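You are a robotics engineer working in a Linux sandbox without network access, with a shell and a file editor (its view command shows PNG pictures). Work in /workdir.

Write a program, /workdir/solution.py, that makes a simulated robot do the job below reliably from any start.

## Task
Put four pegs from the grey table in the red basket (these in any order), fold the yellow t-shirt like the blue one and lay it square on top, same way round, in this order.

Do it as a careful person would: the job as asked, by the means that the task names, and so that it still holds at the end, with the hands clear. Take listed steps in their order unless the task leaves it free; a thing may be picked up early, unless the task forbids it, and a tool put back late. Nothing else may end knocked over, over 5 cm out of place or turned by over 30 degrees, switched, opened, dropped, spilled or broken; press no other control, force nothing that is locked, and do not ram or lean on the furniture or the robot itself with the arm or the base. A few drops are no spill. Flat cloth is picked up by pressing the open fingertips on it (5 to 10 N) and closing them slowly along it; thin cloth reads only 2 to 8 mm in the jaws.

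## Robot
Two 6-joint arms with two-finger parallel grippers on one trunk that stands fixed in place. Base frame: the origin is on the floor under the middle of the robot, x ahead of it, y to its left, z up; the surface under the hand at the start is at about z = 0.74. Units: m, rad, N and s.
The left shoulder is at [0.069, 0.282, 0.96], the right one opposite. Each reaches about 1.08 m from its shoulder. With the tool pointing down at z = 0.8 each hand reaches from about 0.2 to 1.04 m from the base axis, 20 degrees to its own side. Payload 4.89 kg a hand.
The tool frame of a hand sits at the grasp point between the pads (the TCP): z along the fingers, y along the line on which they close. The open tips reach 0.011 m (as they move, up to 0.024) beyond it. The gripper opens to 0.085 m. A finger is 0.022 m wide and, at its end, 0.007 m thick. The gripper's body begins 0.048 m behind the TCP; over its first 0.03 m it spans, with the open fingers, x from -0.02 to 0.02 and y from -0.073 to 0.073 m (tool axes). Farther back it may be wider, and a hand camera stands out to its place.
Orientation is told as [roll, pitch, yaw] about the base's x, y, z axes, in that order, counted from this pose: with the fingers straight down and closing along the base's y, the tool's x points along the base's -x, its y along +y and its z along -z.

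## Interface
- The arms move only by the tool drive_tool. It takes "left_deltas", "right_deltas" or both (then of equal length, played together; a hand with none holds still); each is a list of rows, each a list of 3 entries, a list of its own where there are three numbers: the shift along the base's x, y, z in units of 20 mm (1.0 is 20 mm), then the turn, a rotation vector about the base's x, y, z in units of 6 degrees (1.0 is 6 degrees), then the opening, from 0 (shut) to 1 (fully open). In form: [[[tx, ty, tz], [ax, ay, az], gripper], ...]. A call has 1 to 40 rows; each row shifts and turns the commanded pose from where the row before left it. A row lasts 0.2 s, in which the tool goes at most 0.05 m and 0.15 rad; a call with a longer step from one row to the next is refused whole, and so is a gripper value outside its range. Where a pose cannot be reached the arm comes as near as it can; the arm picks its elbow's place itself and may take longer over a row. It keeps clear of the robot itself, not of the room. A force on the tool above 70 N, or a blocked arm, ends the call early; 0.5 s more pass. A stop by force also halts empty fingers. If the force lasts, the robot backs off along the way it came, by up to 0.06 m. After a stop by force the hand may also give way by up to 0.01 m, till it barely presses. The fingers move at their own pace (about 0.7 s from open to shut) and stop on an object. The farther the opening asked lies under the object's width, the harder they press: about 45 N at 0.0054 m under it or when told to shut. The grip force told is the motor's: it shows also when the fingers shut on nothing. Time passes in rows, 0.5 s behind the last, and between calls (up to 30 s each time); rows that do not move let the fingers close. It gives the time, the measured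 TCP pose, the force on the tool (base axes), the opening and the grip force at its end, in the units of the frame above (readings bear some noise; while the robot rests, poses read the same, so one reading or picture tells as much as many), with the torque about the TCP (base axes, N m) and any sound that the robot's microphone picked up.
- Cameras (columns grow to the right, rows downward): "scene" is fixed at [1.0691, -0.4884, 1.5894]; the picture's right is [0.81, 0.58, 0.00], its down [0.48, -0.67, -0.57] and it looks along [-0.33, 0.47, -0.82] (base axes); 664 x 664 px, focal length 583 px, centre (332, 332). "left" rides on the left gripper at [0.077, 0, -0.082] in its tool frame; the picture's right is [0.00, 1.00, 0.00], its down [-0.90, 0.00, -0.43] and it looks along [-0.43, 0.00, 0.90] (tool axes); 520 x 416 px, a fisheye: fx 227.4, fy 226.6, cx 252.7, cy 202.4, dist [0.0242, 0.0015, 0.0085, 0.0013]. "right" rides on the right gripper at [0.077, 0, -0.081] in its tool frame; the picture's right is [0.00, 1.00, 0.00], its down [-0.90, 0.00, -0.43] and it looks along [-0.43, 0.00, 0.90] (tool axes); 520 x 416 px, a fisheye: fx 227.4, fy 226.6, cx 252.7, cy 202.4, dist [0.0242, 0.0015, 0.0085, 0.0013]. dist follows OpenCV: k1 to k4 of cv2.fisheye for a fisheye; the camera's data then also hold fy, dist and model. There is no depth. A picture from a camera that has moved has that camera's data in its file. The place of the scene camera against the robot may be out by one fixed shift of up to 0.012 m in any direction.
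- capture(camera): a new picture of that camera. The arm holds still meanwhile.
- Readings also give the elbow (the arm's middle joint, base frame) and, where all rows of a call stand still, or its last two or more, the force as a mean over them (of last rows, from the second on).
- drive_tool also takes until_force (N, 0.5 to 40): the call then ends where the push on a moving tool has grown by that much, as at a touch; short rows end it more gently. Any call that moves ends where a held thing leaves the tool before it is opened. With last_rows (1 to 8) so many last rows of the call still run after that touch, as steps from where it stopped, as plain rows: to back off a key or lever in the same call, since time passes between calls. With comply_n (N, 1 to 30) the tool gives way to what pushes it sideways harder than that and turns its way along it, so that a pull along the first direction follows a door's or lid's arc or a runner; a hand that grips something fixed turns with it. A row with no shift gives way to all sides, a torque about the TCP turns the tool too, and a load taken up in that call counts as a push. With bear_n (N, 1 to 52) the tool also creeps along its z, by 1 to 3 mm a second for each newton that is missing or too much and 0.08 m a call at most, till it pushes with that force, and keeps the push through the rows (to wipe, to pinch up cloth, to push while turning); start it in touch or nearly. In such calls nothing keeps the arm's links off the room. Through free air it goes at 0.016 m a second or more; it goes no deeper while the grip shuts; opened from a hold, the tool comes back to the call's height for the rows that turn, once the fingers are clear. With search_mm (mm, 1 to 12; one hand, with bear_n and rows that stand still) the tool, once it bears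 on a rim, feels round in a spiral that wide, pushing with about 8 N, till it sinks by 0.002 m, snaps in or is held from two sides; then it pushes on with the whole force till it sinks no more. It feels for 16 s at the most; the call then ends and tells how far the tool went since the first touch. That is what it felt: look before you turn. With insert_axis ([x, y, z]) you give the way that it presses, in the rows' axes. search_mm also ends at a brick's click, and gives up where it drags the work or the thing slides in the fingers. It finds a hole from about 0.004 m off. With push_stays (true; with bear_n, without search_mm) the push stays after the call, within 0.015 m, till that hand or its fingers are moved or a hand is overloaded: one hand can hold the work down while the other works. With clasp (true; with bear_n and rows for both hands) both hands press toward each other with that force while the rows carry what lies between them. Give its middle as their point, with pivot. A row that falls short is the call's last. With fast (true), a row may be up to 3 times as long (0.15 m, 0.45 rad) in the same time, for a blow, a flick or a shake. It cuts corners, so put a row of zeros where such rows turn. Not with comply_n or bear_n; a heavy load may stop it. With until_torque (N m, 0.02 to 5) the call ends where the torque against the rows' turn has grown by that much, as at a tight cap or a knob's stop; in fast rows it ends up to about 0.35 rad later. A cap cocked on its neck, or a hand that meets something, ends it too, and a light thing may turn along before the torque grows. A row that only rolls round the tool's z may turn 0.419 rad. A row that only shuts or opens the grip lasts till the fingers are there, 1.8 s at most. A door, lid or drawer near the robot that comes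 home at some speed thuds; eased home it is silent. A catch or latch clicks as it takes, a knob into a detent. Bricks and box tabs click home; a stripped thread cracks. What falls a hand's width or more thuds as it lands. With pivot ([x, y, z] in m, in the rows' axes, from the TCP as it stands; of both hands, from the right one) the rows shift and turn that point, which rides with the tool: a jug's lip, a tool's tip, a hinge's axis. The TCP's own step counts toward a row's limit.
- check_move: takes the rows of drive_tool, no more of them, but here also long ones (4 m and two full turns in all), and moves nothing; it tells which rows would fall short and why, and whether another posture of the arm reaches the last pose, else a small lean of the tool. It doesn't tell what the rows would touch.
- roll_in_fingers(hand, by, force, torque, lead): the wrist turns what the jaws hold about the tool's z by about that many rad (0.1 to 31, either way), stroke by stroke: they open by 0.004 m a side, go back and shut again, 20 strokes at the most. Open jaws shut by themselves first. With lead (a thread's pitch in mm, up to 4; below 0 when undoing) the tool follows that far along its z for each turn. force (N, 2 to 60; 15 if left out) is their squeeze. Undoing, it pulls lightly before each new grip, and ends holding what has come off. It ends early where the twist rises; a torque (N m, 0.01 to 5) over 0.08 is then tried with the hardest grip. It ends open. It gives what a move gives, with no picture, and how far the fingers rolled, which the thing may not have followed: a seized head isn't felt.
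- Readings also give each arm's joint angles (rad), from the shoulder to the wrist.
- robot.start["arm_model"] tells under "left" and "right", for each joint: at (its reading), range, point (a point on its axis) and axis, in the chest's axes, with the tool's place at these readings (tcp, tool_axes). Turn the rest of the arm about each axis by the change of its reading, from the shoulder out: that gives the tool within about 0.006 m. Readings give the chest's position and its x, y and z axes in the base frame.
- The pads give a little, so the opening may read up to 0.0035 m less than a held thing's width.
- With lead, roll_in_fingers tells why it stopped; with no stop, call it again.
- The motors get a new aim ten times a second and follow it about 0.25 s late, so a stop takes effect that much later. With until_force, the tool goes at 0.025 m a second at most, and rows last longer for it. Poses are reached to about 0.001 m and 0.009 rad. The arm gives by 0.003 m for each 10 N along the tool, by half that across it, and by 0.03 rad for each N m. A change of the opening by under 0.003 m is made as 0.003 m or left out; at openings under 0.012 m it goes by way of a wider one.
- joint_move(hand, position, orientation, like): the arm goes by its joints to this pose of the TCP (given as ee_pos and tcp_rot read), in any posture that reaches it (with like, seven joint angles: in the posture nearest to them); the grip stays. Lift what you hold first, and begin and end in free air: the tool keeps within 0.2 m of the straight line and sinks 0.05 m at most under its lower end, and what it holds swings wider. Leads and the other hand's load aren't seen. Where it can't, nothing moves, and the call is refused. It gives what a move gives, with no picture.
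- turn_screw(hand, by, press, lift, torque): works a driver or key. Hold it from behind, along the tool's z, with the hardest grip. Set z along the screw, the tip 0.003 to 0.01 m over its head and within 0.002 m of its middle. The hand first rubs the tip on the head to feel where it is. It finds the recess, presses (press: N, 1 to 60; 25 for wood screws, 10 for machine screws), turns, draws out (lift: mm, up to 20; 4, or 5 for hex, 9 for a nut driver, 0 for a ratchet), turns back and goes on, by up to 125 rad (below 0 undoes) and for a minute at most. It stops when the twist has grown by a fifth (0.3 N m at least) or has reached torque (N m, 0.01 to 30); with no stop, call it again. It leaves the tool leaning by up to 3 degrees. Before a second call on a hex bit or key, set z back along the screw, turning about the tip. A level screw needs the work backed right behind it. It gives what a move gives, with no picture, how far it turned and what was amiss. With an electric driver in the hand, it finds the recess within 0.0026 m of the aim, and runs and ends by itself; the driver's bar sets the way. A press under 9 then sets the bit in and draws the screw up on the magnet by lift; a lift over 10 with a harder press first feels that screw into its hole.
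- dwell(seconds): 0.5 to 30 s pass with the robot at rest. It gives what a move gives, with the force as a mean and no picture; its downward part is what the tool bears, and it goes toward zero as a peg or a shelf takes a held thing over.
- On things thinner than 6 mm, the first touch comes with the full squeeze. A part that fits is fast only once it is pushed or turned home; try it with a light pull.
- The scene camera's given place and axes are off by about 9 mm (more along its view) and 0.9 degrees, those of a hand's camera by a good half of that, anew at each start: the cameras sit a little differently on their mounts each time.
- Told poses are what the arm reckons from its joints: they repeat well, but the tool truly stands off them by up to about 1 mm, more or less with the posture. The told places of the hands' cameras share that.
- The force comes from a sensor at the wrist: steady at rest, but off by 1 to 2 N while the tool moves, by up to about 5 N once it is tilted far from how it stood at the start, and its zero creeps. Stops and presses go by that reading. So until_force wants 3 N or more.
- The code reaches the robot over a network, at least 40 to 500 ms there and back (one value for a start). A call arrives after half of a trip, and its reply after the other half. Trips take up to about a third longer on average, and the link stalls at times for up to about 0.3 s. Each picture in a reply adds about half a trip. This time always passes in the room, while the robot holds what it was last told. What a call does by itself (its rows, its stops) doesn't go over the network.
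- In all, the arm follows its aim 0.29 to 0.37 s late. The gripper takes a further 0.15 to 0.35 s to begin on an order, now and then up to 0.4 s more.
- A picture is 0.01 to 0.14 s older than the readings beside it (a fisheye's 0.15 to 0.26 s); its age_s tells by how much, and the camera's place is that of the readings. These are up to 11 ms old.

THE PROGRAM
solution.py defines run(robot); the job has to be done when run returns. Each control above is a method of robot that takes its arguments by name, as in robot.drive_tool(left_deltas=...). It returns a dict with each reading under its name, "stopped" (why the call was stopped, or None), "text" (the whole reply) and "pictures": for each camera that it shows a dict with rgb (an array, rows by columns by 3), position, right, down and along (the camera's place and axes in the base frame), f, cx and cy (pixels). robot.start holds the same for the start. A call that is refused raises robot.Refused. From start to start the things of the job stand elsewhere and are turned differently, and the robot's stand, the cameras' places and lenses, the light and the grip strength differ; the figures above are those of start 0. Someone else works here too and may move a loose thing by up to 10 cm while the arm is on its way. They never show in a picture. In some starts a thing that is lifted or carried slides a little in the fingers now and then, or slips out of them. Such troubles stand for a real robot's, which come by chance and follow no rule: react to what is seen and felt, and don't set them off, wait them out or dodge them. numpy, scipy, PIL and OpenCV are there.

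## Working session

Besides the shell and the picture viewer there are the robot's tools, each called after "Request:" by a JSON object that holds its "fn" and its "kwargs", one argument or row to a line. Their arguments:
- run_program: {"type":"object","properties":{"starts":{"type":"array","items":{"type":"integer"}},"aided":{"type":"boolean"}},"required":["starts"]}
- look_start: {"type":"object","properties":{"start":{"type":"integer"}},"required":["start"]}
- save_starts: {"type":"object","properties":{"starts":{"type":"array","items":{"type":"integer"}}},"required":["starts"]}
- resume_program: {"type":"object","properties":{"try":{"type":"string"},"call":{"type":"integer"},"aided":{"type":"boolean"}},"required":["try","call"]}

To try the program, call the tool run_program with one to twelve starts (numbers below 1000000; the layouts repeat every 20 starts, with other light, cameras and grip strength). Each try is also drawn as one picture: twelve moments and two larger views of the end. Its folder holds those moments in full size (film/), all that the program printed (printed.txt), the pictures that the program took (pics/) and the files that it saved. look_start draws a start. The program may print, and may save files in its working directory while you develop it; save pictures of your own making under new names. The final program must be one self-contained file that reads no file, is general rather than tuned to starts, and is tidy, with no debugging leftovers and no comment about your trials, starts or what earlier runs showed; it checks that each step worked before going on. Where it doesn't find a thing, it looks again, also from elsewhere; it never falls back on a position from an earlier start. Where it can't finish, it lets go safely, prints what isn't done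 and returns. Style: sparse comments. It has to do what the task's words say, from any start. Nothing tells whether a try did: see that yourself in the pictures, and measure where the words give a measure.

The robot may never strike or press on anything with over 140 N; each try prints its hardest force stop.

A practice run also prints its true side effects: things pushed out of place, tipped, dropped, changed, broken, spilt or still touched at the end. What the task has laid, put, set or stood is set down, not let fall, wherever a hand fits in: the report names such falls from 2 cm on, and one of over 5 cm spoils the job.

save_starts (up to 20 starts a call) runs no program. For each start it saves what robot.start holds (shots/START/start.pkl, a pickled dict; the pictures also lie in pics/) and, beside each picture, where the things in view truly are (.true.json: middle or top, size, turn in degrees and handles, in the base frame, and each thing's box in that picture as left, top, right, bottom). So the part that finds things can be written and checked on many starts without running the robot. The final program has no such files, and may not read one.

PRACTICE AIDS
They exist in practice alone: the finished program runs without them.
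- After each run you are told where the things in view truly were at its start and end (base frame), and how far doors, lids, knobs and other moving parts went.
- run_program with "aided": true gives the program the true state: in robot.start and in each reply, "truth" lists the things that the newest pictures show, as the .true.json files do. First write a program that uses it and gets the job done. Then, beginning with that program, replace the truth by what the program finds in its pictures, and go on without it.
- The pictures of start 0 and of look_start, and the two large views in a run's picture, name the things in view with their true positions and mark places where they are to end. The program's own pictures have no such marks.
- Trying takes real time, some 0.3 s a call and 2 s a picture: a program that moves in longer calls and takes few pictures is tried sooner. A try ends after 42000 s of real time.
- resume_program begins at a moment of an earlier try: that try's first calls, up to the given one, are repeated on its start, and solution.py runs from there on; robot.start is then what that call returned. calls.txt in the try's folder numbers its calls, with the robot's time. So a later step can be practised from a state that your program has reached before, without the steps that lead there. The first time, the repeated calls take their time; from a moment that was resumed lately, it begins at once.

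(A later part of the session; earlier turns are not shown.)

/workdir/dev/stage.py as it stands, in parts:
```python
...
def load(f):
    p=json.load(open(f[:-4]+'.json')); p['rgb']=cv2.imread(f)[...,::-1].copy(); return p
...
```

Request:
{"fn": "run_program", "kwargs": {
  "starts": [60,61,63,64,66,68,70,71]
}}

```text
start 60: the program ran to its end; ended at 126 s after 55 calls; force stops 0; side effects: none; picture: runs/011_start60/film.png
truly, at the start (base frame, m): peg middle [0.907, 0.222, 0.748], turned -26.0 degrees; basket top [0.725, 0.27, 0.744], turned -86.0 degrees; peg middle [0.895, -0.428, 0.748], turned 24.0 degrees; peg middle [0.946, -0.297, 0.748], turned 27.0 degrees; peg middle [0.842, 0.296, 0.748], turned 11.0 degrees; yellow t-shirt middle [0.814, -0.05, 0.742], its own corners (two of the hem, then the upper outer ends) [[0.631, -0.185, 0.742], [0.632, 0.084, 0.745], [0.901, 0.159, 0.743], [0.901, -0.259, 0.743]], the middle of its top edge [0.974, -0.05, 0.742], 100% lying open; folded blue t-shirt middle [0.718, -0.367, 0.77], turned -89.0 degrees; red basket middle [0.725, 0.27, 0.765], turned -86.0 degrees; folded green t-shirt middle [0.727, -0.375, 0.75], turned -91.0 degrees; peg jaw middle [0.843, 0.308, 0.748], turned to -0.0 degrees (shut 0.0, open 17.0); peg jaw middle [0.915, 0.231, 0.748], turned to -0.0 degrees (shut 0.0, open 17.0); peg jaw middle [0.893, -0.416, 0.748], turned to -0.0 degrees (shut 0.0, open 17.0); peg jaw middle [0.943, -0.285, 0.748], turned to -0.0 degrees (shut 0.0, open 17.0)
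truly, at the end (base frame, m): peg middle [0.907, 0.222, 0.748], turned -26.0 degrees; basket top [0.725, 0.27, 0.744], turned -86.0 degrees; peg middle [0.895, -0.428, 0.748], turned 24.0 degrees; peg middle [0.946, -0.297, 0.748], turned 27.0 degrees; peg middle [0.842, 0.296, 0.748], turned 11.0 degrees; yellow t-shirt middle [0.802, -0.048, 0.747], its own corners (two of the hem, then the upper outer ends) [[0.629, -0.096, 0.761], [0.625, -0.019, 0.753], [0.883, -0.075, 0.753], [0.889, -0.021, 0.768]], the middle of its top edge [0.959, -0.04, 0.742], 57% lying open; folded blue t-shirt middle [0.718, -0.367, 0.77], turned -89.0 degrees; folded green t-shirt middle [0.727, -0.375, 0.75], turned -91.0 degrees; red basket middle [0.725, 0.27, 0.765], turned -86.0 degrees; peg jaw middle [0.843, 0.308, 0.748], turned to -0.0 degrees (shut 0.0, open 17.0); peg jaw middle [0.893, -0.416, 0.748], turned to -0.0 degrees (shut 0.0, open 17.0)
truly, parts that move: peg jaw turns from 0 (shut) to 17 (open) degrees: -0 at the start, -0 to -0 on the way, -0 at the end; peg jaw turns from 0 (shut) to 17 (open) degrees: -0 at the start, -0 to -0 on the way, -0 at the end; peg jaw turns from 0 (shut) to 17 (open) degrees: -0 at the start, -0 to -0 on the way, -0 at the end; peg jaw turns from 0 (shut) to 17 (open) degrees: -0 at the start, -0 to -0 on the way, -0 at the end

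start 61: the program ran to its end; ended at 120 s after 55 calls; force stops 0; side effects: none; picture: runs/011_start61/film.png
truly, at the start (base frame, m): peg middle [0.973, -0.307, 0.748], turned 37.0 degrees; basket top [0.725, 0.27, 0.744], turned -86.0 degrees; peg middle [0.919, 0.324, 0.748], turned 12.0 degrees; peg middle [0.903, -0.424, 0.748], turned 0.0 degrees; peg middle [0.944, 0.188, 0.748], turned -43.0 degrees; yellow t-shirt middle [0.814, -0.05, 0.742], its own corners (two of the hem, then the upper outer ends) [[0.631, -0.185, 0.742], [0.632, 0.084, 0.745], [0.901, 0.159, 0.743], [0.901, -0.259, 0.743]], the middle of its top edge [0.974, -0.05, 0.742], 100% lying open; red basket middle [0.725, 0.27, 0.765], turned -86.0 degrees; folded blue t-shirt middle [0.718, -0.367, 0.77], turned -89.0 degrees; peg jaw middle [0.919, 0.336, 0.748], turned to -0.0 degrees (shut 0.0, open 17.0); folded green t-shirt middle [0.727, -0.375, 0.75], turned -91.0 degrees; peg jaw middle [0.954, 0.194, 0.748], turned to -0.0 degrees (shut 0.0, open 17.0)
truly, at the end (base frame, m): peg middle [0.973, -0.307, 0.748], turned 37.0 degrees; basket top [0.725, 0.27, 0.744], turned -86.0 degrees; peg middle [0.919, 0.324, 0.748], turned 12.0 degrees; peg middle [0.903, -0.424, 0.748], turned 0.0 degrees; peg middle [0.944, 0.188, 0.748], turned -43.0 degrees; yellow t-shirt middle [0.802, -0.051, 0.747], its own corners (two of the hem, then the upper outer ends) [[0.628, -0.08, 0.751], [0.626, -0.025, 0.755], [0.882, -0.081, 0.758], [0.89, -0.025, 0.77]], the middle of its top edge [0.959, -0.047, 0.742], 55% lying open; folded blue t-shirt middle [0.718, -0.367, 0.77], turned -89.0 degrees; folded green t-shirt middle [0.727, -0.375, 0.75], turned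 -91.0 degrees; red basket middle [0.725, 0.27, 0.765], turned -86.0 degrees; peg jaw middle [0.906, -0.413, 0.748], turned to -0.0 degrees (shut 0.0, open 17.0)
truly, parts that move: peg jaw turns from 0 (shut) to 17 (open) degrees: -0 at the start, -0 to -0 on the way, -0 at the end; peg jaw turns from 0 (shut) to 17 (open) degrees: -0 at the start, -0 to -0 on the way, -0 at the end; peg jaw turns from 0 (shut) to 17 (open) degrees: -0 at the start, -0 to -0 on the way, -0 at the end; peg jaw turns from 0 (shut) to 17 (open) degrees: -0 at the start, -0 to -0 on the way, -0 at the end; peg jaw turns from 0 (shut) to 17 (open) degrees: -0 at the start, -0 to -0 on the way, -0 at the end

start 63: the program ran to its end; ended at 121 s after 59 calls; force stops 0; side effects: none; picture: runs/011_start63/film.png
truly, at the start (base frame, m): peg middle [0.919, -0.319, 0.748], turned -14.0 degrees; basket top [0.725, 0.27, 0.744], turned -86.0 degrees; peg middle [0.905, -0.393, 0.748], turned -35.0 degrees; peg middle [0.866, 0.271, 0.748], turned 19.0 degrees; peg middle [0.878, 0.222, 0.748], turned -8.0 degrees; yellow t-shirt middle [0.814, -0.05, 0.742], its own corners (two of the hem, then the upper outer ends) [[0.631, -0.185, 0.742], [0.632, 0.084, 0.745], [0.901, 0.159, 0.743], [0.901, -0.259, 0.743]], the middle of its top edge [0.974, -0.05, 0.742], 100% lying open; folded blue t-shirt middle [0.718, -0.367, 0.77], turned -89.0 degrees; folded green t-shirt middle [0.727, -0.375, 0.75], turned -91.0 degrees; red basket middle [0.725, 0.27, 0.765], turned -86.0 degrees; peg jaw middle [0.925, -0.308, 0.748], turned to -0.0 degrees (shut 0.0, open 17.0); peg jaw middle [0.914, -0.386, 0.748], turned to -0.0 degrees (shut 0.0, open 17.0)
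truly, at the end (base frame, m): peg middle [0.919, -0.319, 0.748], turned -14.0 degrees; basket top [0.725, 0.27, 0.744], turned -86.0 degrees; peg middle [0.905, -0.393, 0.748], turned -35.0 degrees; peg middle [0.866, 0.271, 0.748], turned 19.0 degrees; peg middle [0.878, 0.222, 0.748], turned -8.0 degrees; yellow t-shirt middle [0.8, -0.048, 0.747], its own corners (two of the hem, then the upper outer ends) [[0.627, -0.08, 0.753], [0.625, -0.024, 0.755], [0.883, -0.059, 0.766], [0.888, -0.019, 0.769]], the middle of its top edge [0.957, -0.045, 0.742], 55% lying open; folded blue t-shirt middle [0.718, -0.367, 0.77], turned -89.0 degrees; folded green t-shirt middle [0.727, -0.375, 0.75], turned -91.0 degrees; red basket middle [0.725, 0.27, 0.765], turned -86.0 degrees; peg jaw middle [0.866, 0.283, 0.748], turned to -0.0 degrees (shut 0.0, open 17.0); peg jaw middle [0.914, -0.386, 0.748], turned to -0.0 degrees (shut 0.0, open 17.0)
truly, parts that move: peg jaw turns from 0 (shut) to 17 (open) degrees: -0 at the start, -0 to -0 on the way, -0 at the end; peg jaw turns from 0 (shut) to 17 (open) degrees: -0 at the start, -0 to -0 on the way, -0 at the end; peg jaw turns from 0 (shut) to 17 (open) degrees: -0 at the start, -0 to -0 on the way, -0 at the end; peg jaw turns from 0 (shut) to 17 (open) degrees: -0 at the start, -0 to -0 on the way, -0 at the end

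start 64: the program ran to its end; ended at 104 s after 60 calls; force stops 0; side effects: none; picture: runs/011_start64/film.png
truly, at the start (base frame, m): peg middle [0.968, -0.423, 0.748], turned -29.0 degrees; basket top [0.725, 0.27, 0.744], turned -86.0 degrees; peg middle [0.93, 0.316, 0.748], turned -3.0 degrees; peg middle [0.876, 0.206, 0.748], turned -10.0 degrees; peg middle [0.98, -0.346, 0.748], turned 6.0 degrees; yellow t-shirt middle [0.814, -0.05, 0.742], its own corners (two of the hem, then the upper outer ends) [[0.631, -0.185, 0.742], [0.632, 0.084, 0.745], [0.901, 0.159, 0.743], [0.901, -0.259, 0.743]], the middle of its top edge [0.974, -0.05, 0.742], 100% lying open; red basket middle [0.725, 0.27, 0.765], turned -86.0 degrees; peg jaw middle [0.881, 0.216, 0.748], turned to -0.0 degrees (shut 0.0, open 17.0); peg jaw middle [0.934, 0.327, 0.748], turned to -0.0 degrees (shut 0.0, open 17.0)
truly, at the end (base frame, m): peg middle [0.968, -0.423, 0.748], turned -29.0 degrees; basket top [0.725, 0.27, 0.744], turned -86.0 degrees; peg middle [0.93, 0.316, 0.748], turned -3.0 degrees; peg middle [0.876, 0.206, 0.748], turned -10.0 degrees; peg middle [0.98, -0.346, 0.748], turned 6.0 degrees; yellow t-shirt middle [0.798, -0.053, 0.747], its own corners (two of the hem, then the upper outer ends) [[0.626, -0.081, 0.752], [0.626, -0.022, 0.758], [0.869, -0.099, 0.757], [0.885, -0.02, 0.763]], the middle of its top edge [0.956, -0.046, 0.742], 54% lying open; folded blue t-shirt middle [0.718, -0.367, 0.77], turned -89.0 degrees; folded green t-shirt middle [0.727, -0.375, 0.75], turned -91.0 degrees; red basket middle [0.725, 0.27, 0.765], turned -86.0 degrees
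truly, parts that move: peg jaw turns from 0 (shut) to 17 (open) degrees: -0 at the start, -0 to -0 on the way, -0 at the end; peg jaw turns from 0 (shut) to 17 (open) degrees: -0 at the start, -0 to -0 on the way, -0 at the end; peg jaw turns from 0 (shut) to 17 (open) degrees: -0 at the start, -0 to -0 on the way, -0 at the end; peg jaw turns from 0 (shut) to 17 (open) degrees: -0 at the start, -0 to -0 on the way, -0 at the end

start 66: the program ran to its end; ended at 118 s after 60 calls; force stops 0; side effects: none; picture: runs/011_start66/film.png
truly, at the start (base frame, m): peg middle [0.853, 0.311, 0.748], turned 28.0 degrees; basket top [0.725, 0.27, 0.744], turned -86.0 degrees; peg middle [0.98, -0.413, 0.748], turned 13.0 degrees; peg middle [0.896, 0.221, 0.748], turned -43.0 degrees; peg middle [0.947, -0.31, 0.748], turned 48.0 degrees; yellow t-shirt middle [0.814, -0.05, 0.742], its own corners (two of the hem, then the upper outer ends) [[0.631, -0.185, 0.742], [0.632, 0.084, 0.745], [0.901, 0.159, 0.743], [0.901, -0.259, 0.743]], the middle of its top edge [0.974, -0.05, 0.742], 100% lying open; red basket middle [0.725, 0.27, 0.765], turned -86.0 degrees; peg jaw middle [0.85, 0.322, 0.748], turned to -0.0 degrees (shut 0.0, open 17.0); folded blue t-shirt middle [0.718, -0.367, 0.77], turned -89.0 degrees; folded green t-shirt middle [0.727, -0.375, 0.75], turned -91.0 degrees; peg jaw middle [0.906, 0.227, 0.748], turned to -0.0 degrees (shut 0.0, open 17.0)
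truly, at the end (base frame, m): peg middle [0.853, 0.311, 0.748], turned 28.0 degrees; basket top [0.725, 0.27, 0.744], turned -86.0 degrees; peg middle [0.98, -0.413, 0.748], turned 13.0 degrees; peg middle [0.896, 0.221, 0.748], turned -43.0 degrees; peg middle [0.947, -0.31, 0.748], turned 48.0 degrees; yellow t-shirt middle [0.81, -0.052, 0.746], its own corners (two of the hem, then the upper outer ends) [[0.633, -0.083, 0.752], [0.631, -0.016, 0.753], [0.888, -0.094, 0.751], [0.897, -0.03, 0.764]], the middle of its top edge [0.969, -0.053, 0.742], 58% lying open; folded blue t-shirt middle [0.718, -0.367, 0.77], turned -89.0 degrees; folded green t-shirt middle [0.727, -0.375, 0.75], turned -91.0 degrees; red basket middle [0.725, 0.27, 0.765], turned -86.0 degrees; peg jaw middle [0.85, 0.322, 0.748], turned to -0.0 degrees (shut 0.0, open 17.0)
truly, parts that move: peg jaw turns from 0 (shut) to 17 (open) degrees: -0 at the start, -0 to -0 on the way, -0 at the end; peg jaw turns from 0 (shut) to 17 (open) degrees: -0 at the start, -0 to -0 on the way, -0 at the end; peg jaw turns from 0 (shut) to 17 (open) degrees: -0 at the start, -0 to -0 on the way, -0 at the end; peg jaw turns from 0 (shut) to 17 (open) degrees: -0 at the start, -0 to -0 on the way, -0 at the end; peg jaw turns from 0 (shut) to 17 (open) degrees: -0 at the start, -0 to -0 on the way, -0 at the end

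start 68: the program ran to its end; ended at 101 s after 60 calls; force stops 0; side effects: none; picture: runs/011_start68/film.png
truly, at the start (base frame, m): peg middle [0.897, 0.217, 0.748], turned -3.0 degrees; basket top [0.725, 0.27, 0.744], turned -86.0 degrees; peg middle [0.96, -0.334, 0.748], turned -14.0 degrees; peg middle [0.944, -0.384, 0.748], turned -2.0 degrees; peg middle [0.867, 0.275, 0.748], turned -21.0 degrees; yellow t-shirt middle [0.814, -0.05, 0.742], its own corners (two of the hem, then the upper outer ends) [[0.631, -0.185, 0.742], [0.632, 0.084, 0.745], [0.901, 0.159, 0.743], [0.901, -0.259, 0.743]], the middle of its top edge [0.974, -0.05, 0.742], 100% lying open; red basket middle [0.725, 0.27, 0.765], turned -86.0 degrees; folded blue t-shirt middle [0.718, -0.367, 0.77], turned -89.0 degrees; folded green t-shirt middle [0.727, -0.375, 0.75], turned -91.0 degrees; peg jaw middle [0.875, 0.284, 0.748], turned to -0.0 degrees (shut 0.0, open 17.0); peg jaw middle [0.901, 0.228, 0.748], turned to -0.0 degrees (shut 0.0, open 17.0)
truly, at the end (base frame, m): peg middle [0.897, 0.217, 0.748], turned -3.0 degrees; basket top [0.725, 0.27, 0.744], turned -86.0 degrees; peg middle [0.96, -0.334, 0.748], turned -14.0 degrees; peg middle [0.944, -0.384, 0.748], turned -2.0 degrees; peg middle [0.867, 0.275, 0.748], turned -21.0 degrees; yellow t-shirt middle [0.811, -0.053, 0.747], its own corners (two of the hem, then the upper outer ends) [[0.633, -0.102, 0.751], [0.634, -0.017, 0.757], [0.887, -0.096, 0.746], [0.893, -0.022, 0.759]], the middle of its top edge [0.971, -0.05, 0.742], 58% lying open; folded blue t-shirt middle [0.718, -0.367, 0.77], turned -89.0 degrees; folded green t-shirt middle [0.727, -0.375, 0.75],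 turned -91.0 degrees; red basket middle [0.725, 0.27, 0.765], turned -86.0 degrees; peg jaw middle [0.875, 0.284, 0.748], turned to -0.0 degrees (shut 0.0, open 17.0)
truly, parts that move: peg jaw turns from 0 (shut) to 17 (open) degrees: -0 at the start, -0 to -0 on the way, -0 at the end; peg jaw turns from 0 (shut) to 17 (open) degrees: -0 at the start, -0 to -0 on the way, -0 at the end; peg jaw turns from 0 (shut) to 17 (open) degrees: -0 at the start, -0 to -0 on the way, -0 at the end; peg jaw turns from 0 (shut) to 17 (open) degrees: -0 at the start, -0 to -0 on the way, -0 at the end; peg jaw turns from 0 (shut) to 17 (open) degrees: -0 at the start, -0 to -0 on the way, -0 at the end

start 70: the program ran to its end; ended at 119 s after 59 calls; force stops 0; side effects: none; picture: runs/011_start70/film.png
truly, at the start (base frame, m): peg middle [0.916, 0.208, 0.748], turned -30.0 degrees; basket top [0.725, 0.27, 0.744], turned -86.0 degrees; peg middle [0.966, -0.417, 0.748], turned 16.0 degrees; peg middle [0.877, 0.324, 0.748], turned 24.0 degrees; peg middle [0.942, -0.36, 0.748], turned 4.0 degrees; yellow t-shirt middle [0.814, -0.05, 0.742], its own corners (two of the hem, then the upper outer ends) [[0.631, -0.185, 0.742], [0.632, 0.084, 0.745], [0.901, 0.159, 0.743], [0.901, -0.259, 0.743]], the middle of its top edge [0.974, -0.05, 0.742], 100% lying open; red basket middle [0.725, 0.27, 0.765], turned -86.0 degrees; folded blue t-shirt middle [0.718, -0.367, 0.77], turned -89.0 degrees; folded green t-shirt middle [0.727, -0.375, 0.75], turned -91.0 degrees; peg jaw middle [0.875, 0.335, 0.748], turned to -0.0 degrees (shut 0.0, open 17.0); peg jaw middle [0.924, 0.216, 0.748], turned to -0.0 degrees (shut 0.0, open 17.0)
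truly, at the end (base frame, m): peg middle [0.916, 0.208, 0.748], turned -30.0 degrees; basket top [0.725, 0.27, 0.744], turned -86.0 degrees; peg middle [0.966, -0.417, 0.748], turned 16.0 degrees; peg middle [0.877, 0.324, 0.748], turned 24.0 degrees; peg middle [0.942, -0.36, 0.748], turned 4.0 degrees; yellow t-shirt middle [0.8, -0.046, 0.746], its own corners (two of the hem, then the upper outer ends) [[0.626, -0.1, 0.751], [0.625, -0.013, 0.755], [0.877, -0.081, 0.751], [0.877, -0.021, 0.766]], the middle of its top edge [0.957, -0.041, 0.742], 59% lying open; folded blue t-shirt middle [0.718, -0.367, 0.77], turned -89.0 degrees; folded green t-shirt middle [0.727, -0.375, 0.75], turned -91.0 degrees; red basket middle [0.725, 0.27, 0.765], turned -86.0 degrees; peg jaw middle [0.875, 0.335, 0.748], turned to -0.0 degrees (shut 0.0, open 17.0)
truly, parts that move: peg jaw turns from 0 (shut) to 17 (open) degrees: -0 at the start, -0 to -0 on the way, -0 at the end; peg jaw turns from 0 (shut) to 17 (open) degrees: -0 at the start, -0 to -0 on the way, -0 at the end; peg jaw turns from 0 (shut) to 17 (open) degrees: -0 at the start, -0 to -0 on the way, -0 at the end; peg jaw turns from 0 (shut) to 17 (open) degrees: -0 at the start, -0 to -0 on the way, -0 at the end; peg jaw turns from 0 (shut) to 17 (open) degrees: -0 at the start, -0 to -0 on the way, -0 at the end

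start 71: the program ran to its end; ended at 114 s after 60 calls; force stops 0; side effects: none; picture: runs/011_start71/film.png
truly, at the start (base frame, m): peg middle [0.976, 0.305, 0.748], turned 18.0 degrees; basket top [0.725, 0.27, 0.744], turned -86.0 degrees; peg middle [0.952, -0.415, 0.748], turned -34.0 degrees; peg middle [0.91, 0.201, 0.748], turned -6.0 degrees; peg middle [0.914, -0.333, 0.748], turned 17.0 degrees; yellow t-shirt middle [0.814, -0.05, 0.742], its own corners (two of the hem, then the upper outer ends) [[0.631, -0.185, 0.742], [0.632, 0.084, 0.745], [0.901, 0.159, 0.743], [0.901, -0.259, 0.743]], the middle of its top edge [0.974, -0.05, 0.742], 100% lying open; red basket middle [0.725, 0.27, 0.765], turned -86.0 degrees; folded blue t-shirt middle [0.714, -0.361, 0.77], turned -88.0 degrees; folded green t-shirt middle [0.723, -0.369, 0.75], turned -91.0 degrees; peg jaw middle [0.915, 0.212, 0.748], turned to -0.0 degrees (shut 0.0, open 17.0)
truly, at the end (base frame, m): peg middle [0.976, 0.305, 0.748], turned 18.0 degrees; basket top [0.725, 0.27, 0.744], turned -86.0 degrees; peg middle [0.952, -0.415, 0.748], turned -34.0 degrees; peg middle [0.91, 0.201, 0.748], turned -6.0 degrees; peg middle [0.914, -0.333, 0.748], turned 17.0 degrees; yellow t-shirt middle [0.805, -0.041, 0.747], its own corners (two of the hem, then the upper outer ends) [[0.631, -0.082, 0.753], [0.632, -0.015, 0.761], [0.882, -0.074, 0.752], [0.879, -0.008, 0.769]], the middle of its top edge [0.963, -0.031, 0.742], 57% lying open; folded blue t-shirt middle [0.714, -0.361, 0.77], turned -88.0 degrees; folded green t-shirt middle [0.723, -0.369, 0.75], turned -91.0 degrees; red basket middle [0.725, 0.27, 0.765], turned -86.0 degrees
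truly, parts that move: peg jaw turns from 0 (shut) to 17 (open) degrees: -0 at the start, -0 to -0 on the way, -0 at the end; peg jaw turns from 0 (shut) to 17 (open) degrees: -0 at the start, -0 to -0 on the way, -0 at the end; peg jaw turns from 0 (shut) to 17 (open) degrees: -0 at the start, -0 to -0 on the way, -0 at the end; peg jaw turns from 0 (shut) to 17 (open) degrees: -0 at the start, -0 to -0 on the way, -0 at the end; peg jaw turns from 0 (shut) to 17 (open) degrees: -0 at the start, -0 to -0 on the way, -0 at the end
```

```bash
cd /workdir && cat dev/stage.py && for s in 60 61 63 64 66 68 70 71; do echo == $s; grep -E "variant|WIDTH|pinched" runs/011_start$s/log.txt | cut -c1-220; done; ls runs/011_start60/pics
```

```text
# stage.py runprefix starts stages : stitched top views of the k-th look_at_shirt (0 spread,1 first side,2 strip,3 bundle,4 swivelled)
import sys,glob,os,json,re
argv=sys.argv
exec(open('/workdir/dev/main.py').read())
def load(f):
    p=json.load(open(f[:-4]+'.json')); p['rgb']=cv2.imread(f)[...,::-1].copy(); return p
def looks(d):
    fs=sorted(glob.glob(d+'/pics/*.png')); J=[json.load(open(f[:-4]+'.json')) for f in fs]
    return [(a,b) for a,b,j,k in zip(fs,fs[1:],J,J[1:]) if a.endswith('left.png') and b.endswith('right.png') and abs(j['position'][1]-k['position'][1]-.136)<.03 and abs(j['position'][0]-k['position'][0])<.02 and int(os.path.basename(a)[:3])>30]
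def mounts(d):
    m=re.search(r"'left': \((\[.*?\])\), 'right': \((\[.*?\])\)",open(d+'/log.txt').read()); return dict(left=np.array(eval(m[1])),right=np.array(eval(m[2])))
def stitched(d,pair,box,z):
    M=mounts(d); out=[]
    for f,h in zip(pair,HANDS):
        P=Picture(load(f),M[h]); rgb=white_balanced(P.shot['rgb']); P.layers.update(r=rgb[...,0],g=rgb[...,1],b=rgb[...,2]); im=np.dstack([P.plan(c,box,z) for c in'rgb'])
        out.append(im*200/np.nanpercentile(im[...,0],90))
    y=cells(box,0)[...,1]; mid=(load(pair[0])['position'][1]+load(pair[1])['position'][1])/2
    return np.clip(np.nan_to_num(np.where((y>mid)[...,None],out[0],out[1])),0,255).astype(np.uint8)
if __name__=='__main__':
    rows=[]; K=float(os.environ.get('K',.8))
    for k in map(int,argv[3].split(',')):
        row=[]
        for s in argv[2].split(','):
            d=f'/workdir/runs/{argv[1]}_start{s}'; L=looks(d); box=(.61,1.0 if k<3 else .83,-.15,.05) if k>1 else (.61,1.0,-.28,.18 if k==0 else .06)
            im=stitched(d,L[min(k,len(L)-1)],box,.745 if k<3 else .755); im=cv2.resize(im[:,:round((box[3]-box[2])*1000)],None,fx=K,fy=K); cv2.putText(im,s,(2,12),0,.45,(255,0,0)); row.append(im)
        per=int(os.environ.get('PER',10)); rows+=[np.hstack(row[i:i+per]) for i in range(0,len(row),per)]
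    W=max(r.shape[1] for r in rows); cv2.imwrite('/workdir/pics/a.png',np.vstack([np.pad(r,((0,0),(0,W-r.shape[1]),(0,0))) for r in rows])[...,::-1])
== 60
[ 0] variant: {} | 
[ 610] pinched: {'right': 25.5, 'left': 6.8} | 55.2 l[0.8845 0.133 0.749 ] g0.0024 F2.6 r[0.6527 0.055 0.7486] g0.0028 F-0.2
[1183] WIDTH: [0.08, 0.077, 0.073, 0.068, 0.065, 0.061] | 78.2 l[0.8115 0.0946 0.9796] g0.0853 F-0.2 r[ 0.8109 -0.1949 0.9802] g0.0853 F-0.1
[1541] pinched: {'left': 4.5, 'right': 26.1} | 96.7 l[ 0.6454 -0.1522 0.7426] g0.0041 F6.1 r[ 0.869 -0.2364 0.7445] g0.0020 F2.4
[2125] WIDTH: [0.083, 0.08, 0.076, 0.07, 0.069, 0.066] | 119.1 l[0.8001 0.0515 0.9795] g0.0853 F-0.4 r[ 0.8002 -0.2399 0.9793] g0.0853 F-0.4
== 61
[ 0] variant: {'CUFF_SPAN': 0.021} | 
[ 645] pinched: {'right': 2.3, 'left': 10.3} | 53.2 l[0.8749 0.1375 0.7472] g0.0020 F0.3 r[0.6513 0.0547 0.7472] g0.0053 F-0.5
[1225] WIDTH: [0.073, 0.072, 0.068, 0.064, 0.061, 0.057] | 75.4 l[0.8113 0.0963 0.9794] g0.0848 F-0.5 r[ 0.8119 -0.1948 0.9802] g0.0851 F-0.1
[1549] pinched: {'left': 21.6, 'right': 3.8} | 91.8 l[ 0.6443 -0.154 0.7424] g0.0033 F4.3 r[ 0.8616 -0.2457 0.7437] g0.0033 F2.1
[2227] WIDTH: [0.081, 0.077, 0.074, 0.067, 0.066, 0.064] | 113.7 l[0.8001 0.0476 0.9794] g0.0848 F-0.1 r[ 0.7999 -0.2423 0.9803] g0.0851 F-0.3
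== 63
[ 0] variant: {'CUFF_IN': 0.036} | 
[ 646] pinched: {'right': 44.8, 'left': 44.7} | 50.4 l[0.873 0.1253 0.7476] g0.0016 F0.4 r[0.6522 0.0539 0.7449] g0.0027 F-0.3
[1201] WIDTH: [0.079, 0.077, 0.072, 0.066, 0.062, 0.059] | 72.1 l[0.8108 0.0944 0.9796] g0.0853 F-0.5 r[ 0.8099 -0.1957 0.9801] g0.0853 F-0.8
[1685] pinched: {'left': 44.5, 'right': 44.8} | 92.3 l[ 0.6439 -0.1521 0.744 ] g0.0027 F-0.6 r[ 0.8531 -0.2274 0.7443] g0.0016 F-0.9
[2266] WIDTH: [0.081, 0.078, 0.073, 0.068, 0.068, 0.069] | 115.4 l[0.7981 0.0503 0.9802] g0.0853 F-0.6 r[ 0.7978 -0.2403 0.9797] g0.0853 F-0.3
== 64
[ 0] variant: {'CUFF_TUCK': (12, 35)} | 
[ 594] pinched: {'right': 36.9, 'left': 37.3} | 42.7 l[0.8773 0.1303 0.7477] g0.0016 F1.8 r[0.6498 0.0536 0.7453] g0.0031 F0.3
[1074] WIDTH: [0.077, 0.076, 0.07, 0.064, 0.059, 0.053] | 63.0 l[0.8095 0.0946 0.9797] g0.0846 F-0.2 r[ 0.8085 -0.1957 0.9794] g0.0850 F0.1
[1529] pinched: {'left': 37.3, 'right': 12.4} | 80.7 l[ 0.6405 -0.1522 0.7474] g0.0027 F-0.1 r[ 0.8624 -0.2376 0.7521] g0.0020 F0.4
[2141] WIDTH: [0.083, 0.08, 0.077, 0.072, 0.071, 0.069] | 100.0 l[0.7949 0.0498 0.9802] g0.0850 F0.2 r[ 0.7959 -0.2414 0.9795] g0.0846 F0.7
== 66
[ 0] variant: {'CUFF_ROLL': 0, 'SLEEVE_SHORT': 0.022} | 
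[ 556] pinched: {'right': 26.1, 'left': 26.2} | 49.1 l[0.8844 0.133 0.7461] g0.0020 F0.7 r[0.651 0.0541 0.7493] g0.0032 F-0.3
[ 966] WIDTH: [0.079, 0.079, 0.08, 0.08, 0.079, 0.079] | 69.2 l[0.8098 0.0952 0.9796] g0.0852 F0.1 r[ 0.8104 -0.1958 0.9807] g0.0848 F-0.1
[1560] pinched: {'left': 25.9, 'right': 25.3} | 92.2 l[ 0.6485 -0.1514 0.7452] g0.0032 F0.6 r[ 0.8799 -0.2313 0.7485] g0.0020 F-0.8
[2117] WIDTH: [0.079, 0.082, 0.084, 0.084, 0.087, 0.089] | 112.3 l[0.807 0.0581 0.98 ] g0.0852 F0.7 r[ 0.8055 -0.2322 0.9794] g0.0852 F-0.1
== 68
[ 0] variant: {'CUFF_ROLL': 0, 'SLEEVE_SHORT': 0.022, 'CUFF_SPAN': 0.021} | 
[ 546] pinched: {'right': 7.9, 'left': 21.5} | 41.1 l[0.8746 0.1362 0.7442] g0.0019 F-0.7 r[0.6502 0.0539 0.7498] g0.0035 F0.1
[ 942] WIDTH: [0.078, 0.08, 0.08, 0.081, 0.078, 0.076] | 59.6 l[0.8105 0.0957 0.979 ] g0.0851 F-0.4 r[ 0.8106 -0.1954 0.9803] g0.0851 F0.1
[1383] pinched: {'left': 39.7, 'right': 31.5} | 77.4 l[ 0.6519 -0.155 0.7498] g0.0019 F-0.5 r[ 0.8775 -0.2378 0.7472] g0.0019 F-0.2
[1949] WIDTH: [0.088, 0.088, 0.087, 0.085, 0.085, 0.086] | 96.9 l[0.8061 0.058 0.98 ] g0.0851 F0.1 r[ 0.8068 -0.2332 0.9799] g0.0851 F0.1
== 70
[ 0] variant: {'CUFF_SPAN': 0.036, 'CUFF_DRAW': 1.7} | 
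[ 581] pinched: {'right': 5.0, 'left': 41.8} | 49.0 l[0.8843 0.125 0.7479] g0.0021 F-0.5 r[0.6472 0.0541 0.7466] g0.0044 F-0.1
[1059] WIDTH: [0.08, 0.078, 0.074, 0.071, 0.068, 0.066] | 70.2 l[0.811 0.0947 0.9795] g0.0848 F-0.5 r[ 0.811 -0.1959 0.9804] g0.0853 F0.0
[1643] pinched: {'left': 10.2, 'right': 42.2} | 92.4 l[ 0.6461 -0.1558 0.7504] g0.0023 F-0.3 r[ 0.8711 -0.2289 0.7455] g0.0021 F0.4
[2205] WIDTH: [0.088, 0.083, 0.077, 0.07, 0.07, 0.068] | 113.7 l[0.8007 0.0519 0.98 ] g0.0853 F-0.7 r[ 0.8012 -0.2385 0.9793] g0.0848 F-0.1
== 71
[ 0] variant: {'CUFF_ROLL': 30, 'SLEEVE_SHORT': 0.02, 'CUFF_TUCK': (12, 12), 'CUFF_OUT': 0.005} | 
[ 719] pinched: {'right': 18.4, 'left': 42.7} | 47.1 l[0.8751 0.1305 0.7428] g0.0020 F-0.4 r[0.6496 0.0535 0.7449] g0.0029 F0.9
[1193] WIDTH: [0.076, 0.077, 0.079, 0.08, 0.081, 0.079] | 66.0 l[0.8089 0.095 0.9791] g0.0851 F-1.1 r[ 0.8091 -0.195 0.9801] g0.0851 F0.0
[1857] pinched: {'left': 5.9, 'right': 42.8} | 89.0 l[ 0.6472 -0.1528 0.7454] g0.0040 F-0.1 r[ 0.8773 -0.2293 0.7443] g0.0020 F1.1
[2286] WIDTH: [0.083, 0.08, 0.076, 0.07, 0.066, 0.063] | 109.4 l[0.8041 0.0589 0.9798] g0.0851 F-0.4 r[ 0.8035 -0.2315 0.98 ] g0.0851 F0.8
000_left.json
000_left.png
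000_right.json
000_right.png
000_scene.json
000_scene.png
002_scene.json
002_scene.png
004_left.json
004_left.png
005_right.json
005_right.png
008_left.json
008_left.png
009_right.json
009_right.png
012_left.json
012_left.png
014_right.json
014_right.png
017_scene.json
017_scene.png
019_left.json
019_left.png
021_right.json
021_right.png
048_left.json
048_left.png
049_right.json
049_right.png
071_left.json
071_left.png
072_right.json
072_right.png
075_scene.json
075_scene.png
```

```bash
cd /workdir && sed -i 's/\[:3\])>30\]/[:3])>int(os.environ.get("FROM",30))]/' dev/stage.py && FROM=17 PER=4 K=1.3 python3 dev/stage.py 011 60,61,63,64,66,68,70,71 2 && cp pics/a.png pics/b.png && FROM=17 PER=4 K=1.0 python3 dev/stage.py 011 60,61,63,64,66,68,70,71 1
```

```text
(no output)
```

View /workdir/pics/a.png

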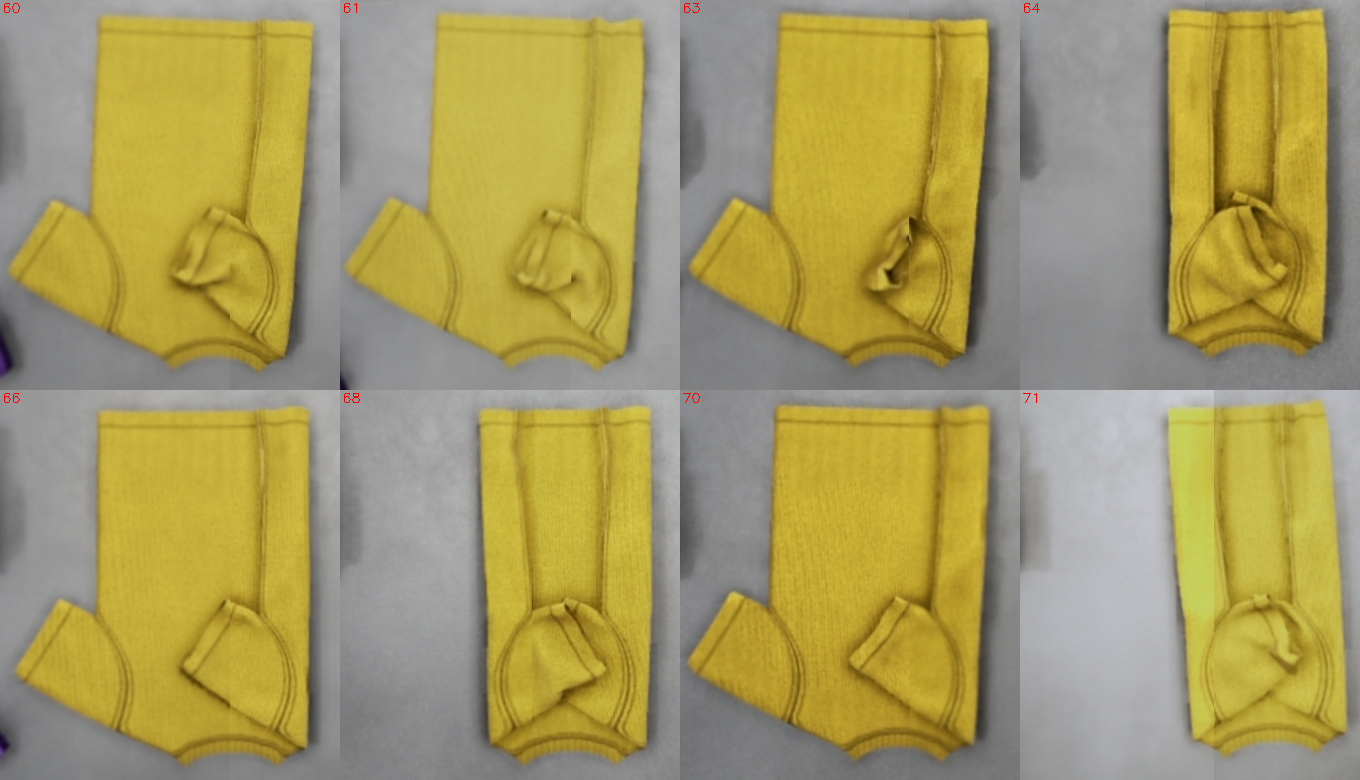

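View /workdir/pics/b.png

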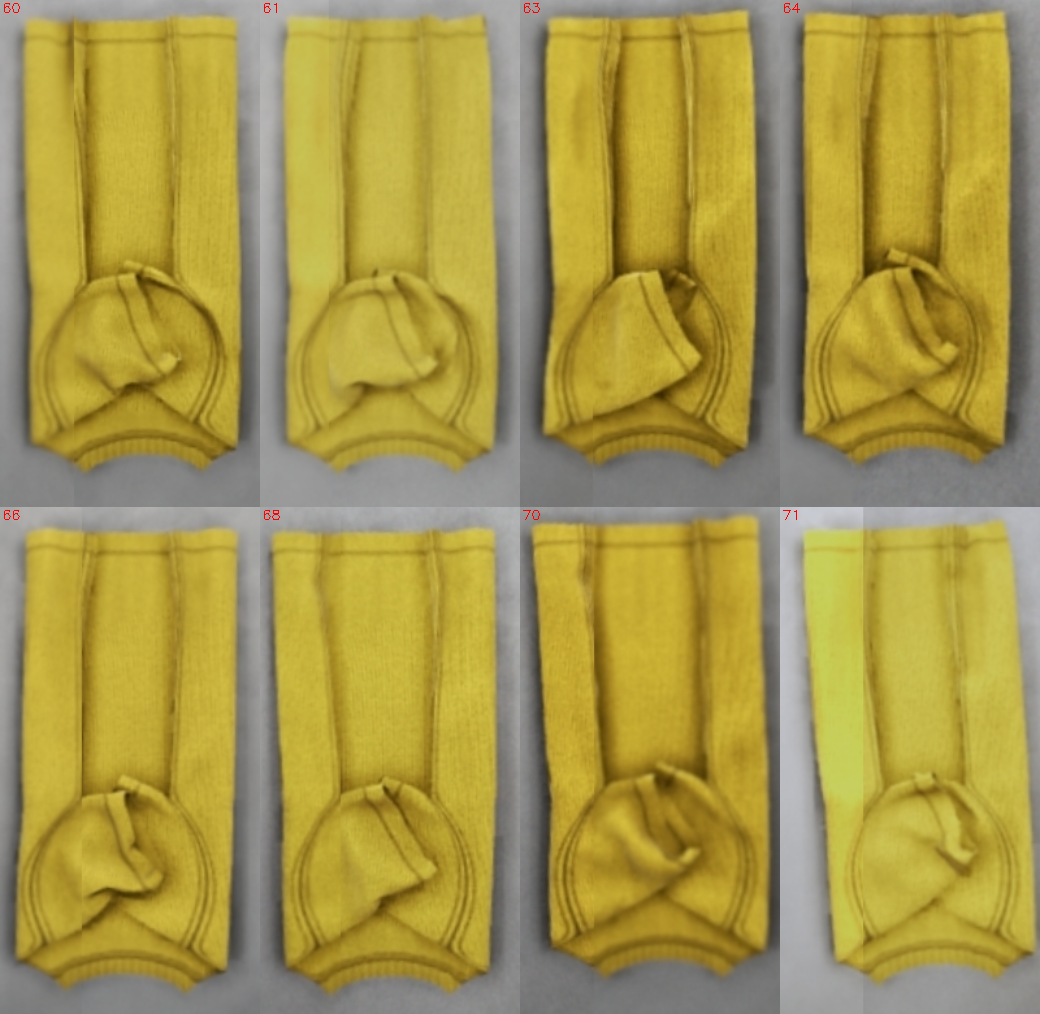

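```bash
cd /workdir && cat > dev/scenecrop.py <<'E'
import sys,glob,json,cv2,numpy as np
rows=[]
for s in sys.argv[2].split(','):
    fs=sorted(glob.glob(f'/workdir/runs/{sys.argv[1]}_start{s}/pics/*scene.png')); f=fs[int(sys.argv[3])]
    j=json.load(open(f[:-4]+'.json')); p=np.array(eval(sys.argv[4]))-j['position']; z=p@j['along']
    c=int(j['cx']+j['f']*(p@j['right'])/z); r=int(j['cy']+j['f']*(p@j['down'])/z); h=int(sys.argv[5])
    im=cv2.imread(f)[r-h:r+h,c-h:c+h]; im=cv2.resize(im,(330,330),interpolation=cv2.INTER_CUBIC); cv2.putText(im,s,(2,14),0,.5,(0,0,255)); rows.append(im)
while len(rows)%4: rows.append(rows[0]*0)
cv2.imwrite('/workdir/pics/a.png',np.vstack([np.hstack(rows[i:i+4]) for i in range(0,len(rows),4)]))
E
python3 dev/scenecrop.py 011 60,61,63,64,66,68,70,71 -1 "(0.86,-0.05,0.75)" 75; diff dev/cloth.py dev/cloth_010.py
```

```text
5c5
< Grip = namedtuple("Grip", "outer outward yaw lean span tuck thickness")
---
> Grip = namedtuple("Grip", "outer outward yaw lean")
9,10c9
< SLEEVE_DROP, COLLAR_DROP, COLLAR_PITCH = 0.016, 0.03, 35
< CUFF_SPAN, CUFF_TUCK, CUFF_IN, CUFF_OUT, CUFF_ROLL, CUFF_DRAW, STOP = 0.028, (8, 22), 0.025, 0.003, 45, 1.4, ''
---
> SLEEVE_DROP, COLLAR_DROP, COLLAR_PITCH = 0.034, 0.03, 35
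66c65
< def pinch(rig, grips, lift=0.004):
---
> def pinch(rig, grips, span, thickness, tuck=(5, 5), lift=0.004, scoop=False):
69c68
<     The hand leans outward by the grip's tuck (open, shut) to keep the outer finger on the table.
---
>     The hand leans outward by `tuck` (open, shut) to keep the outer finger on the table.
72c71
<     level = dict.fromkeys(grips, TABLE)
---
>     level = {hand: TABLE + thickness for hand in grips}
74c73
<     def at(hand, opening, up=0.0):
---
>     def at(hand, gap, up=0.0):
76,79c75,77
<         gap, tuck = opening * grip.span, np.interp(opening, (0, 1), grip.tuck[::-1])
<         up += (max(gap, 0.006) + 0.007) * np.sin(np.radians(tuck)) if grip.thickness is None else grip.thickness
<         p = pose(grip.outer - grip.span * np.cos(np.radians(grip.tuck[0])) * out, level[hand] + up,
<                  grip.yaw, grip.lean - tuck * out, gap)
---
>         angle = np.interp(gap, (0, span), tuck[::-1])
>         up += scoop * (max(gap, 0.006) + 0.007) * np.sin(np.radians(angle))
>         p = pose(grip.outer - span * np.cos(np.radians(tuck[0])) * out, level[hand] + up, grip.yaw, grip.lean - angle * out, gap)
84c82
<     if not all(rig.reaches(hand, at(hand, 1), margin=0) for hand in grips):
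---
>     if not all(rig.reaches(hand, at(hand, span), margin=0) for hand in grips):
86c84
<     rig.travel({hand: backed_off(at(hand, 1, 0.02), 0.04, grip.span) for hand, grip in grips.items()})
---
>     rig.travel({hand: backed_off(at(hand, span, 0.02), 0.04, span) for hand in grips})
88c86
<     rig.play({hand: [at(hand, 1, up) for up in (0.028, 0.014, 0.006, 0.002, 0, 0)] for hand in grips})
---
>     rig.play({hand: [at(hand, span, up) for up in (0.028, 0.014, 0.006, 0.002, 0, 0)] for hand in grips})
96,98c94,96
<         rig.play({hand: [at(hand, 1)] for hand in grips})
<     openings = np.linspace(1, 0, int(max(grip.span for grip in grips.values()) / 0.005) + 1)[1:]
<     rig.play({hand: [*(at(hand, opening) for opening in openings), at(hand, 0), at(hand, 0, 0.002), at(hand, 0, lift)]
---
>         rig.play({hand: [at(hand, span)] for hand in grips})
>     gaps = np.linspace(span, 0, int(span / 0.005) + 1)[1:]
>     rig.play({hand: [*(at(hand, gap) for gap in gaps), at(hand, 0), at(hand, 0, 0.002), at(hand, 0, lift)]
125c123
< def fold_over(rig, grips, landing, onward, rows, rise):
---
> def fold_over(rig, grips, span, thickness, landing, onward, rows, rise):
128c126
<         if pinch(rig, grips):
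---
>         if pinch(rig, grips, span, thickness):
134c132
<     release(rig, grips, onward, 0.025)
---
>     release(rig, grips, onward, 0.75 * span)
141,173c139,168
<     local = shirt.local(points)
<     hem, neck = np.percentile(local[:, 0], [0.3, 99.9])
<     upper = local[local[:, 0] > (hem + neck) / 2]
<     corner = upper[np.argmax(side * upper[:, 1]), 0]
<     places = corner - np.linspace(0.012, 0.05, 6)
<     cuff = np.polyfit(places, [extreme(local, 1, side, u, 0.001) for u in places], 1)
<     slant = side * np.degrees(np.arctan(cuff[0]))
<     note(rig, "side", (side, shirt.origin, heading, hem, neck, corner, slant))  #dev
<     outer = shirt.world(hem + 0.019, side * (extreme(local, 1, side, hem + 0.019) + MM))
<     grips = {hem_hand: Grip(outer, heading + 90 * side, heading, 5 * flat(heading), 0.032, (5, 5), 0.001)}
<     outer = shirt.world(corner - CUFF_IN, side * (np.polyval(cuff, corner - CUFF_IN) + CUFF_OUT))
<     grips[cuff_hand] = Grip(outer, heading + 90 * side + slant, heading + slant, np.zeros(2), CUFF_SPAN, CUFF_TUCK, None)
<     rig.travel({hand: pose(points.mean(0) + (0, 0.17 * s), TABLE + 0.2) for hand, s in SIDE.items()})
<     pinch(rig, grips)
< 
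<     def mirrored(hand, short):
<         u, v = shirt.local(rig.measured(hand)[:2])
<         return shirt.world(u, side * (2 * half + short) - v)
< 
<     yaw = heading - slant
<     back = flat(yaw + 90 * side)
<     last = pose(mirrored(cuff_hand, SLEEVE_SHORT), TABLE + SLEEVE_DROP, yaw, 19 * flat(yaw) + CUFF_ROLL * back, 0)
<     turn_over(rig, {hem_hand: pose(mirrored(hem_hand, HEM_SHORT), TABLE + 0.016, heading, 45 * out, 0),
<                     cuff_hand: pose(last[:2] + 0.012 * out, TABLE + 0.045, yaw, 19 * flat(yaw), 0)}, 11, 0.8)
<     release(rig, [hem_hand], -out, 0.024)
<     rig.move({hem_hand: pose(points.mean(0) + (-0.17, -0.37 * side), TABLE + 0.2)})
<     rig.move({cuff_hand: last}, step=0.01)
<     note(rig, "cuff down")  #dev
<     release(rig, [cuff_hand], -CUFF_DRAW * back, 0.028)
<     rig.move({cuff_hand: pose(points.mean(0) + (-0.03, 0.17 * side), TABLE + 0.18)})
<     points = look_at_shirt(rig, points.mean(0), 0.005)
<     note(rig, "WIDTH", [round(extreme(shirt.local(points), 1, side, u), 3) for u in hem + np.array([0.02, 0.08, 0.14, 0.2, 0.25, 0.3])])  #dev
<     return points
---
> 
>     def landing(hand, held):
>         u, v = shirt.local(held)
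>         if hand == hem_hand:
>             return pose(shirt.world(u, side * (2 * half + HEM_SHORT) - v), TABLE + 0.016, heading, 45 * out, 0)
>         yaw = heading - 15 * side
>         return pose(shirt.world(u, side * (2 * half + SLEEVE_SHORT) - v), TABLE + SLEEVE_DROP, yaw, 12 * flat(yaw), 0)
> 
>     for attempt in range(4):
>         local = shirt.local(points)
>         hem, neck = np.percentile(local[:, 0], [0.3, 99.9])
>         upper = local[local[:, 0] > (hem + neck) / 2]
>         widest = upper[np.argmax(side * upper[:, 1])]
>         note(rig, "side", (side, shirt.origin, heading, hem, neck, [round(extreme(local, 1, side, u), 3) for u in hem + np.array([0.02, 0.08, 0.14, 0.2, 0.25, 0.3])], widest))  #dev
>         grips = {}
>         if extreme(local, 1, side, hem + 0.02) > half + 0.025:
>             outer = shirt.world(hem + 0.019, side * (extreme(local, 1, side, hem + 0.019) + MM))
>             grips[hem_hand] = Grip(outer, heading + 90 * side, heading, 5 * flat(heading))
>         if side * widest[1] > half + 0.025:
>             outer = shirt.world(widest[0] - 0.02, side * (extreme(local, 1, side, widest[0] - 0.02, 0.002) + MM))
>             grips[cuff_hand] = Grip(outer, heading + 105 * side, heading + 15 * side, np.zeros(2))
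>         if not grips:
>             return points
>         if attempt < 3:
>             rig.travel({hand: pose(points.mean(0) + (0, 0.17 * s), TABLE + 0.2) if hand in grips
>                         else pose(points.mean(0) + (-0.1, 0.35 * s), TABLE + 0.24) for hand, s in SIDE.items()})
>             fold_over(rig, grips, 0.032, 0.001, landing, -out, 11, 0.9)
>             rig.move({hand: pose(points.mean(0) + (-0.03, 0.17 * s), TABLE + 0.18) for hand, s in SIDE.items()})
>             points = look_at_shirt(rig, points.mean(0), 0.005)
>     raise Unfinished("a side of the t-shirt would not stay folded")
214c209
<                 grips[hand] = Grip(outer, heading + 30 * s, heading - 60 * s, 27 * flat(heading - 60 * s), 0.034, (5, 5), 0.002)
---
>                 grips[hand] = Grip(outer, heading + 30 * s, heading - 60 * s, 27 * flat(heading - 60 * s))
216c211
<             fold_over(rig, grips, landing, -strip.axes[0], 16, 0.8)
---
>             fold_over(rig, grips, 0.034, 0.002, landing, -strip.axes[0], 16, 0.8)
260a256,266
> def carry_old(rig, hand, bundle, pile):
>     ahead, heading = -bundle.axes[0], wrap(bundle.heading + 180)
>     yaw = heading - 90 * SIDE[hand]
>     grip = Grip(bundle.world(-bundle.size[0] / 2 - 0.005, 0), heading, yaw, np.zeros(2))
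>     pinch(rig, {hand: grip}, CARRY_SPAN, 0.0065, tuck=(7, 22), lift=0.012)
>     held = rig.measured(hand)[:2]
>     rig.move({hand: [pose(held - back * ahead, TABLE + up, yaw, gap=0)
>                      for back, up in ((0.02, 0.1), (0.06, 0.17), (0.06, 0.225))]}, step=0.03)
>     drape(rig, {hand: (bundle.local(held)[0], 0)}, pile, {hand: wrap(yaw + pile.heading - bundle.heading)}, {hand: np.zeros(2)}, (0, 40))
> 
> 
266c272
<                         (18 + 7 * s) * abs(s) * flat(yaws[hand]), CARRY_SPAN, CARRY_TUCK, None) for hand, s in sides.items()}
---
>                         (18 + 7 * s) * abs(s) * flat(yaws[hand])) for hand, s in sides.items()}
268c274
<     if not pinch(rig, grips, lift=0.012):
---
>     if not pinch(rig, grips, CARRY_SPAN, 0.0, tuck=CARRY_TUCK, lift=0.012, scoop=True):
283a290,298
> def spread(rig, hand, pile, u, yaw, gaps):
>     rig.travel({hand: pose(pile.world(u, 0), pile.top + 0.045, yaw, gap=gaps[0])})
>     lower_to_touch(rig, hand, pile.top - 0.01)
>     p = shifted(rig.aim[hand], z=0.001)
>     rig.play({hand: [shifted(p, gap=g) for g in [*np.linspace(*gaps, 6), gaps[1], gaps[1]]]})
>     note(rig, "spread")
>     rig.move({hand: [shifted(rig.aim[hand], z=0.02), shifted(rig.aim[hand], z=0.08)]}, step=0.02)
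> 
> 
312d326
<     if STOP == "sides": return None, None  #dev
320,322c334,335
<     if not STOP: clear_pegs(rig)
<     points, heading = fold_shirt(rig, Frame((0, 0), 0, (0.164, 0.154)) if STOP else find_pile(rig))
<     if STOP == "sides": return rig.rest(), rig.shot("scene")  #dev
---
>     clear_pegs(rig)
>     points, heading = fold_shirt(rig, find_pile(rig))
```

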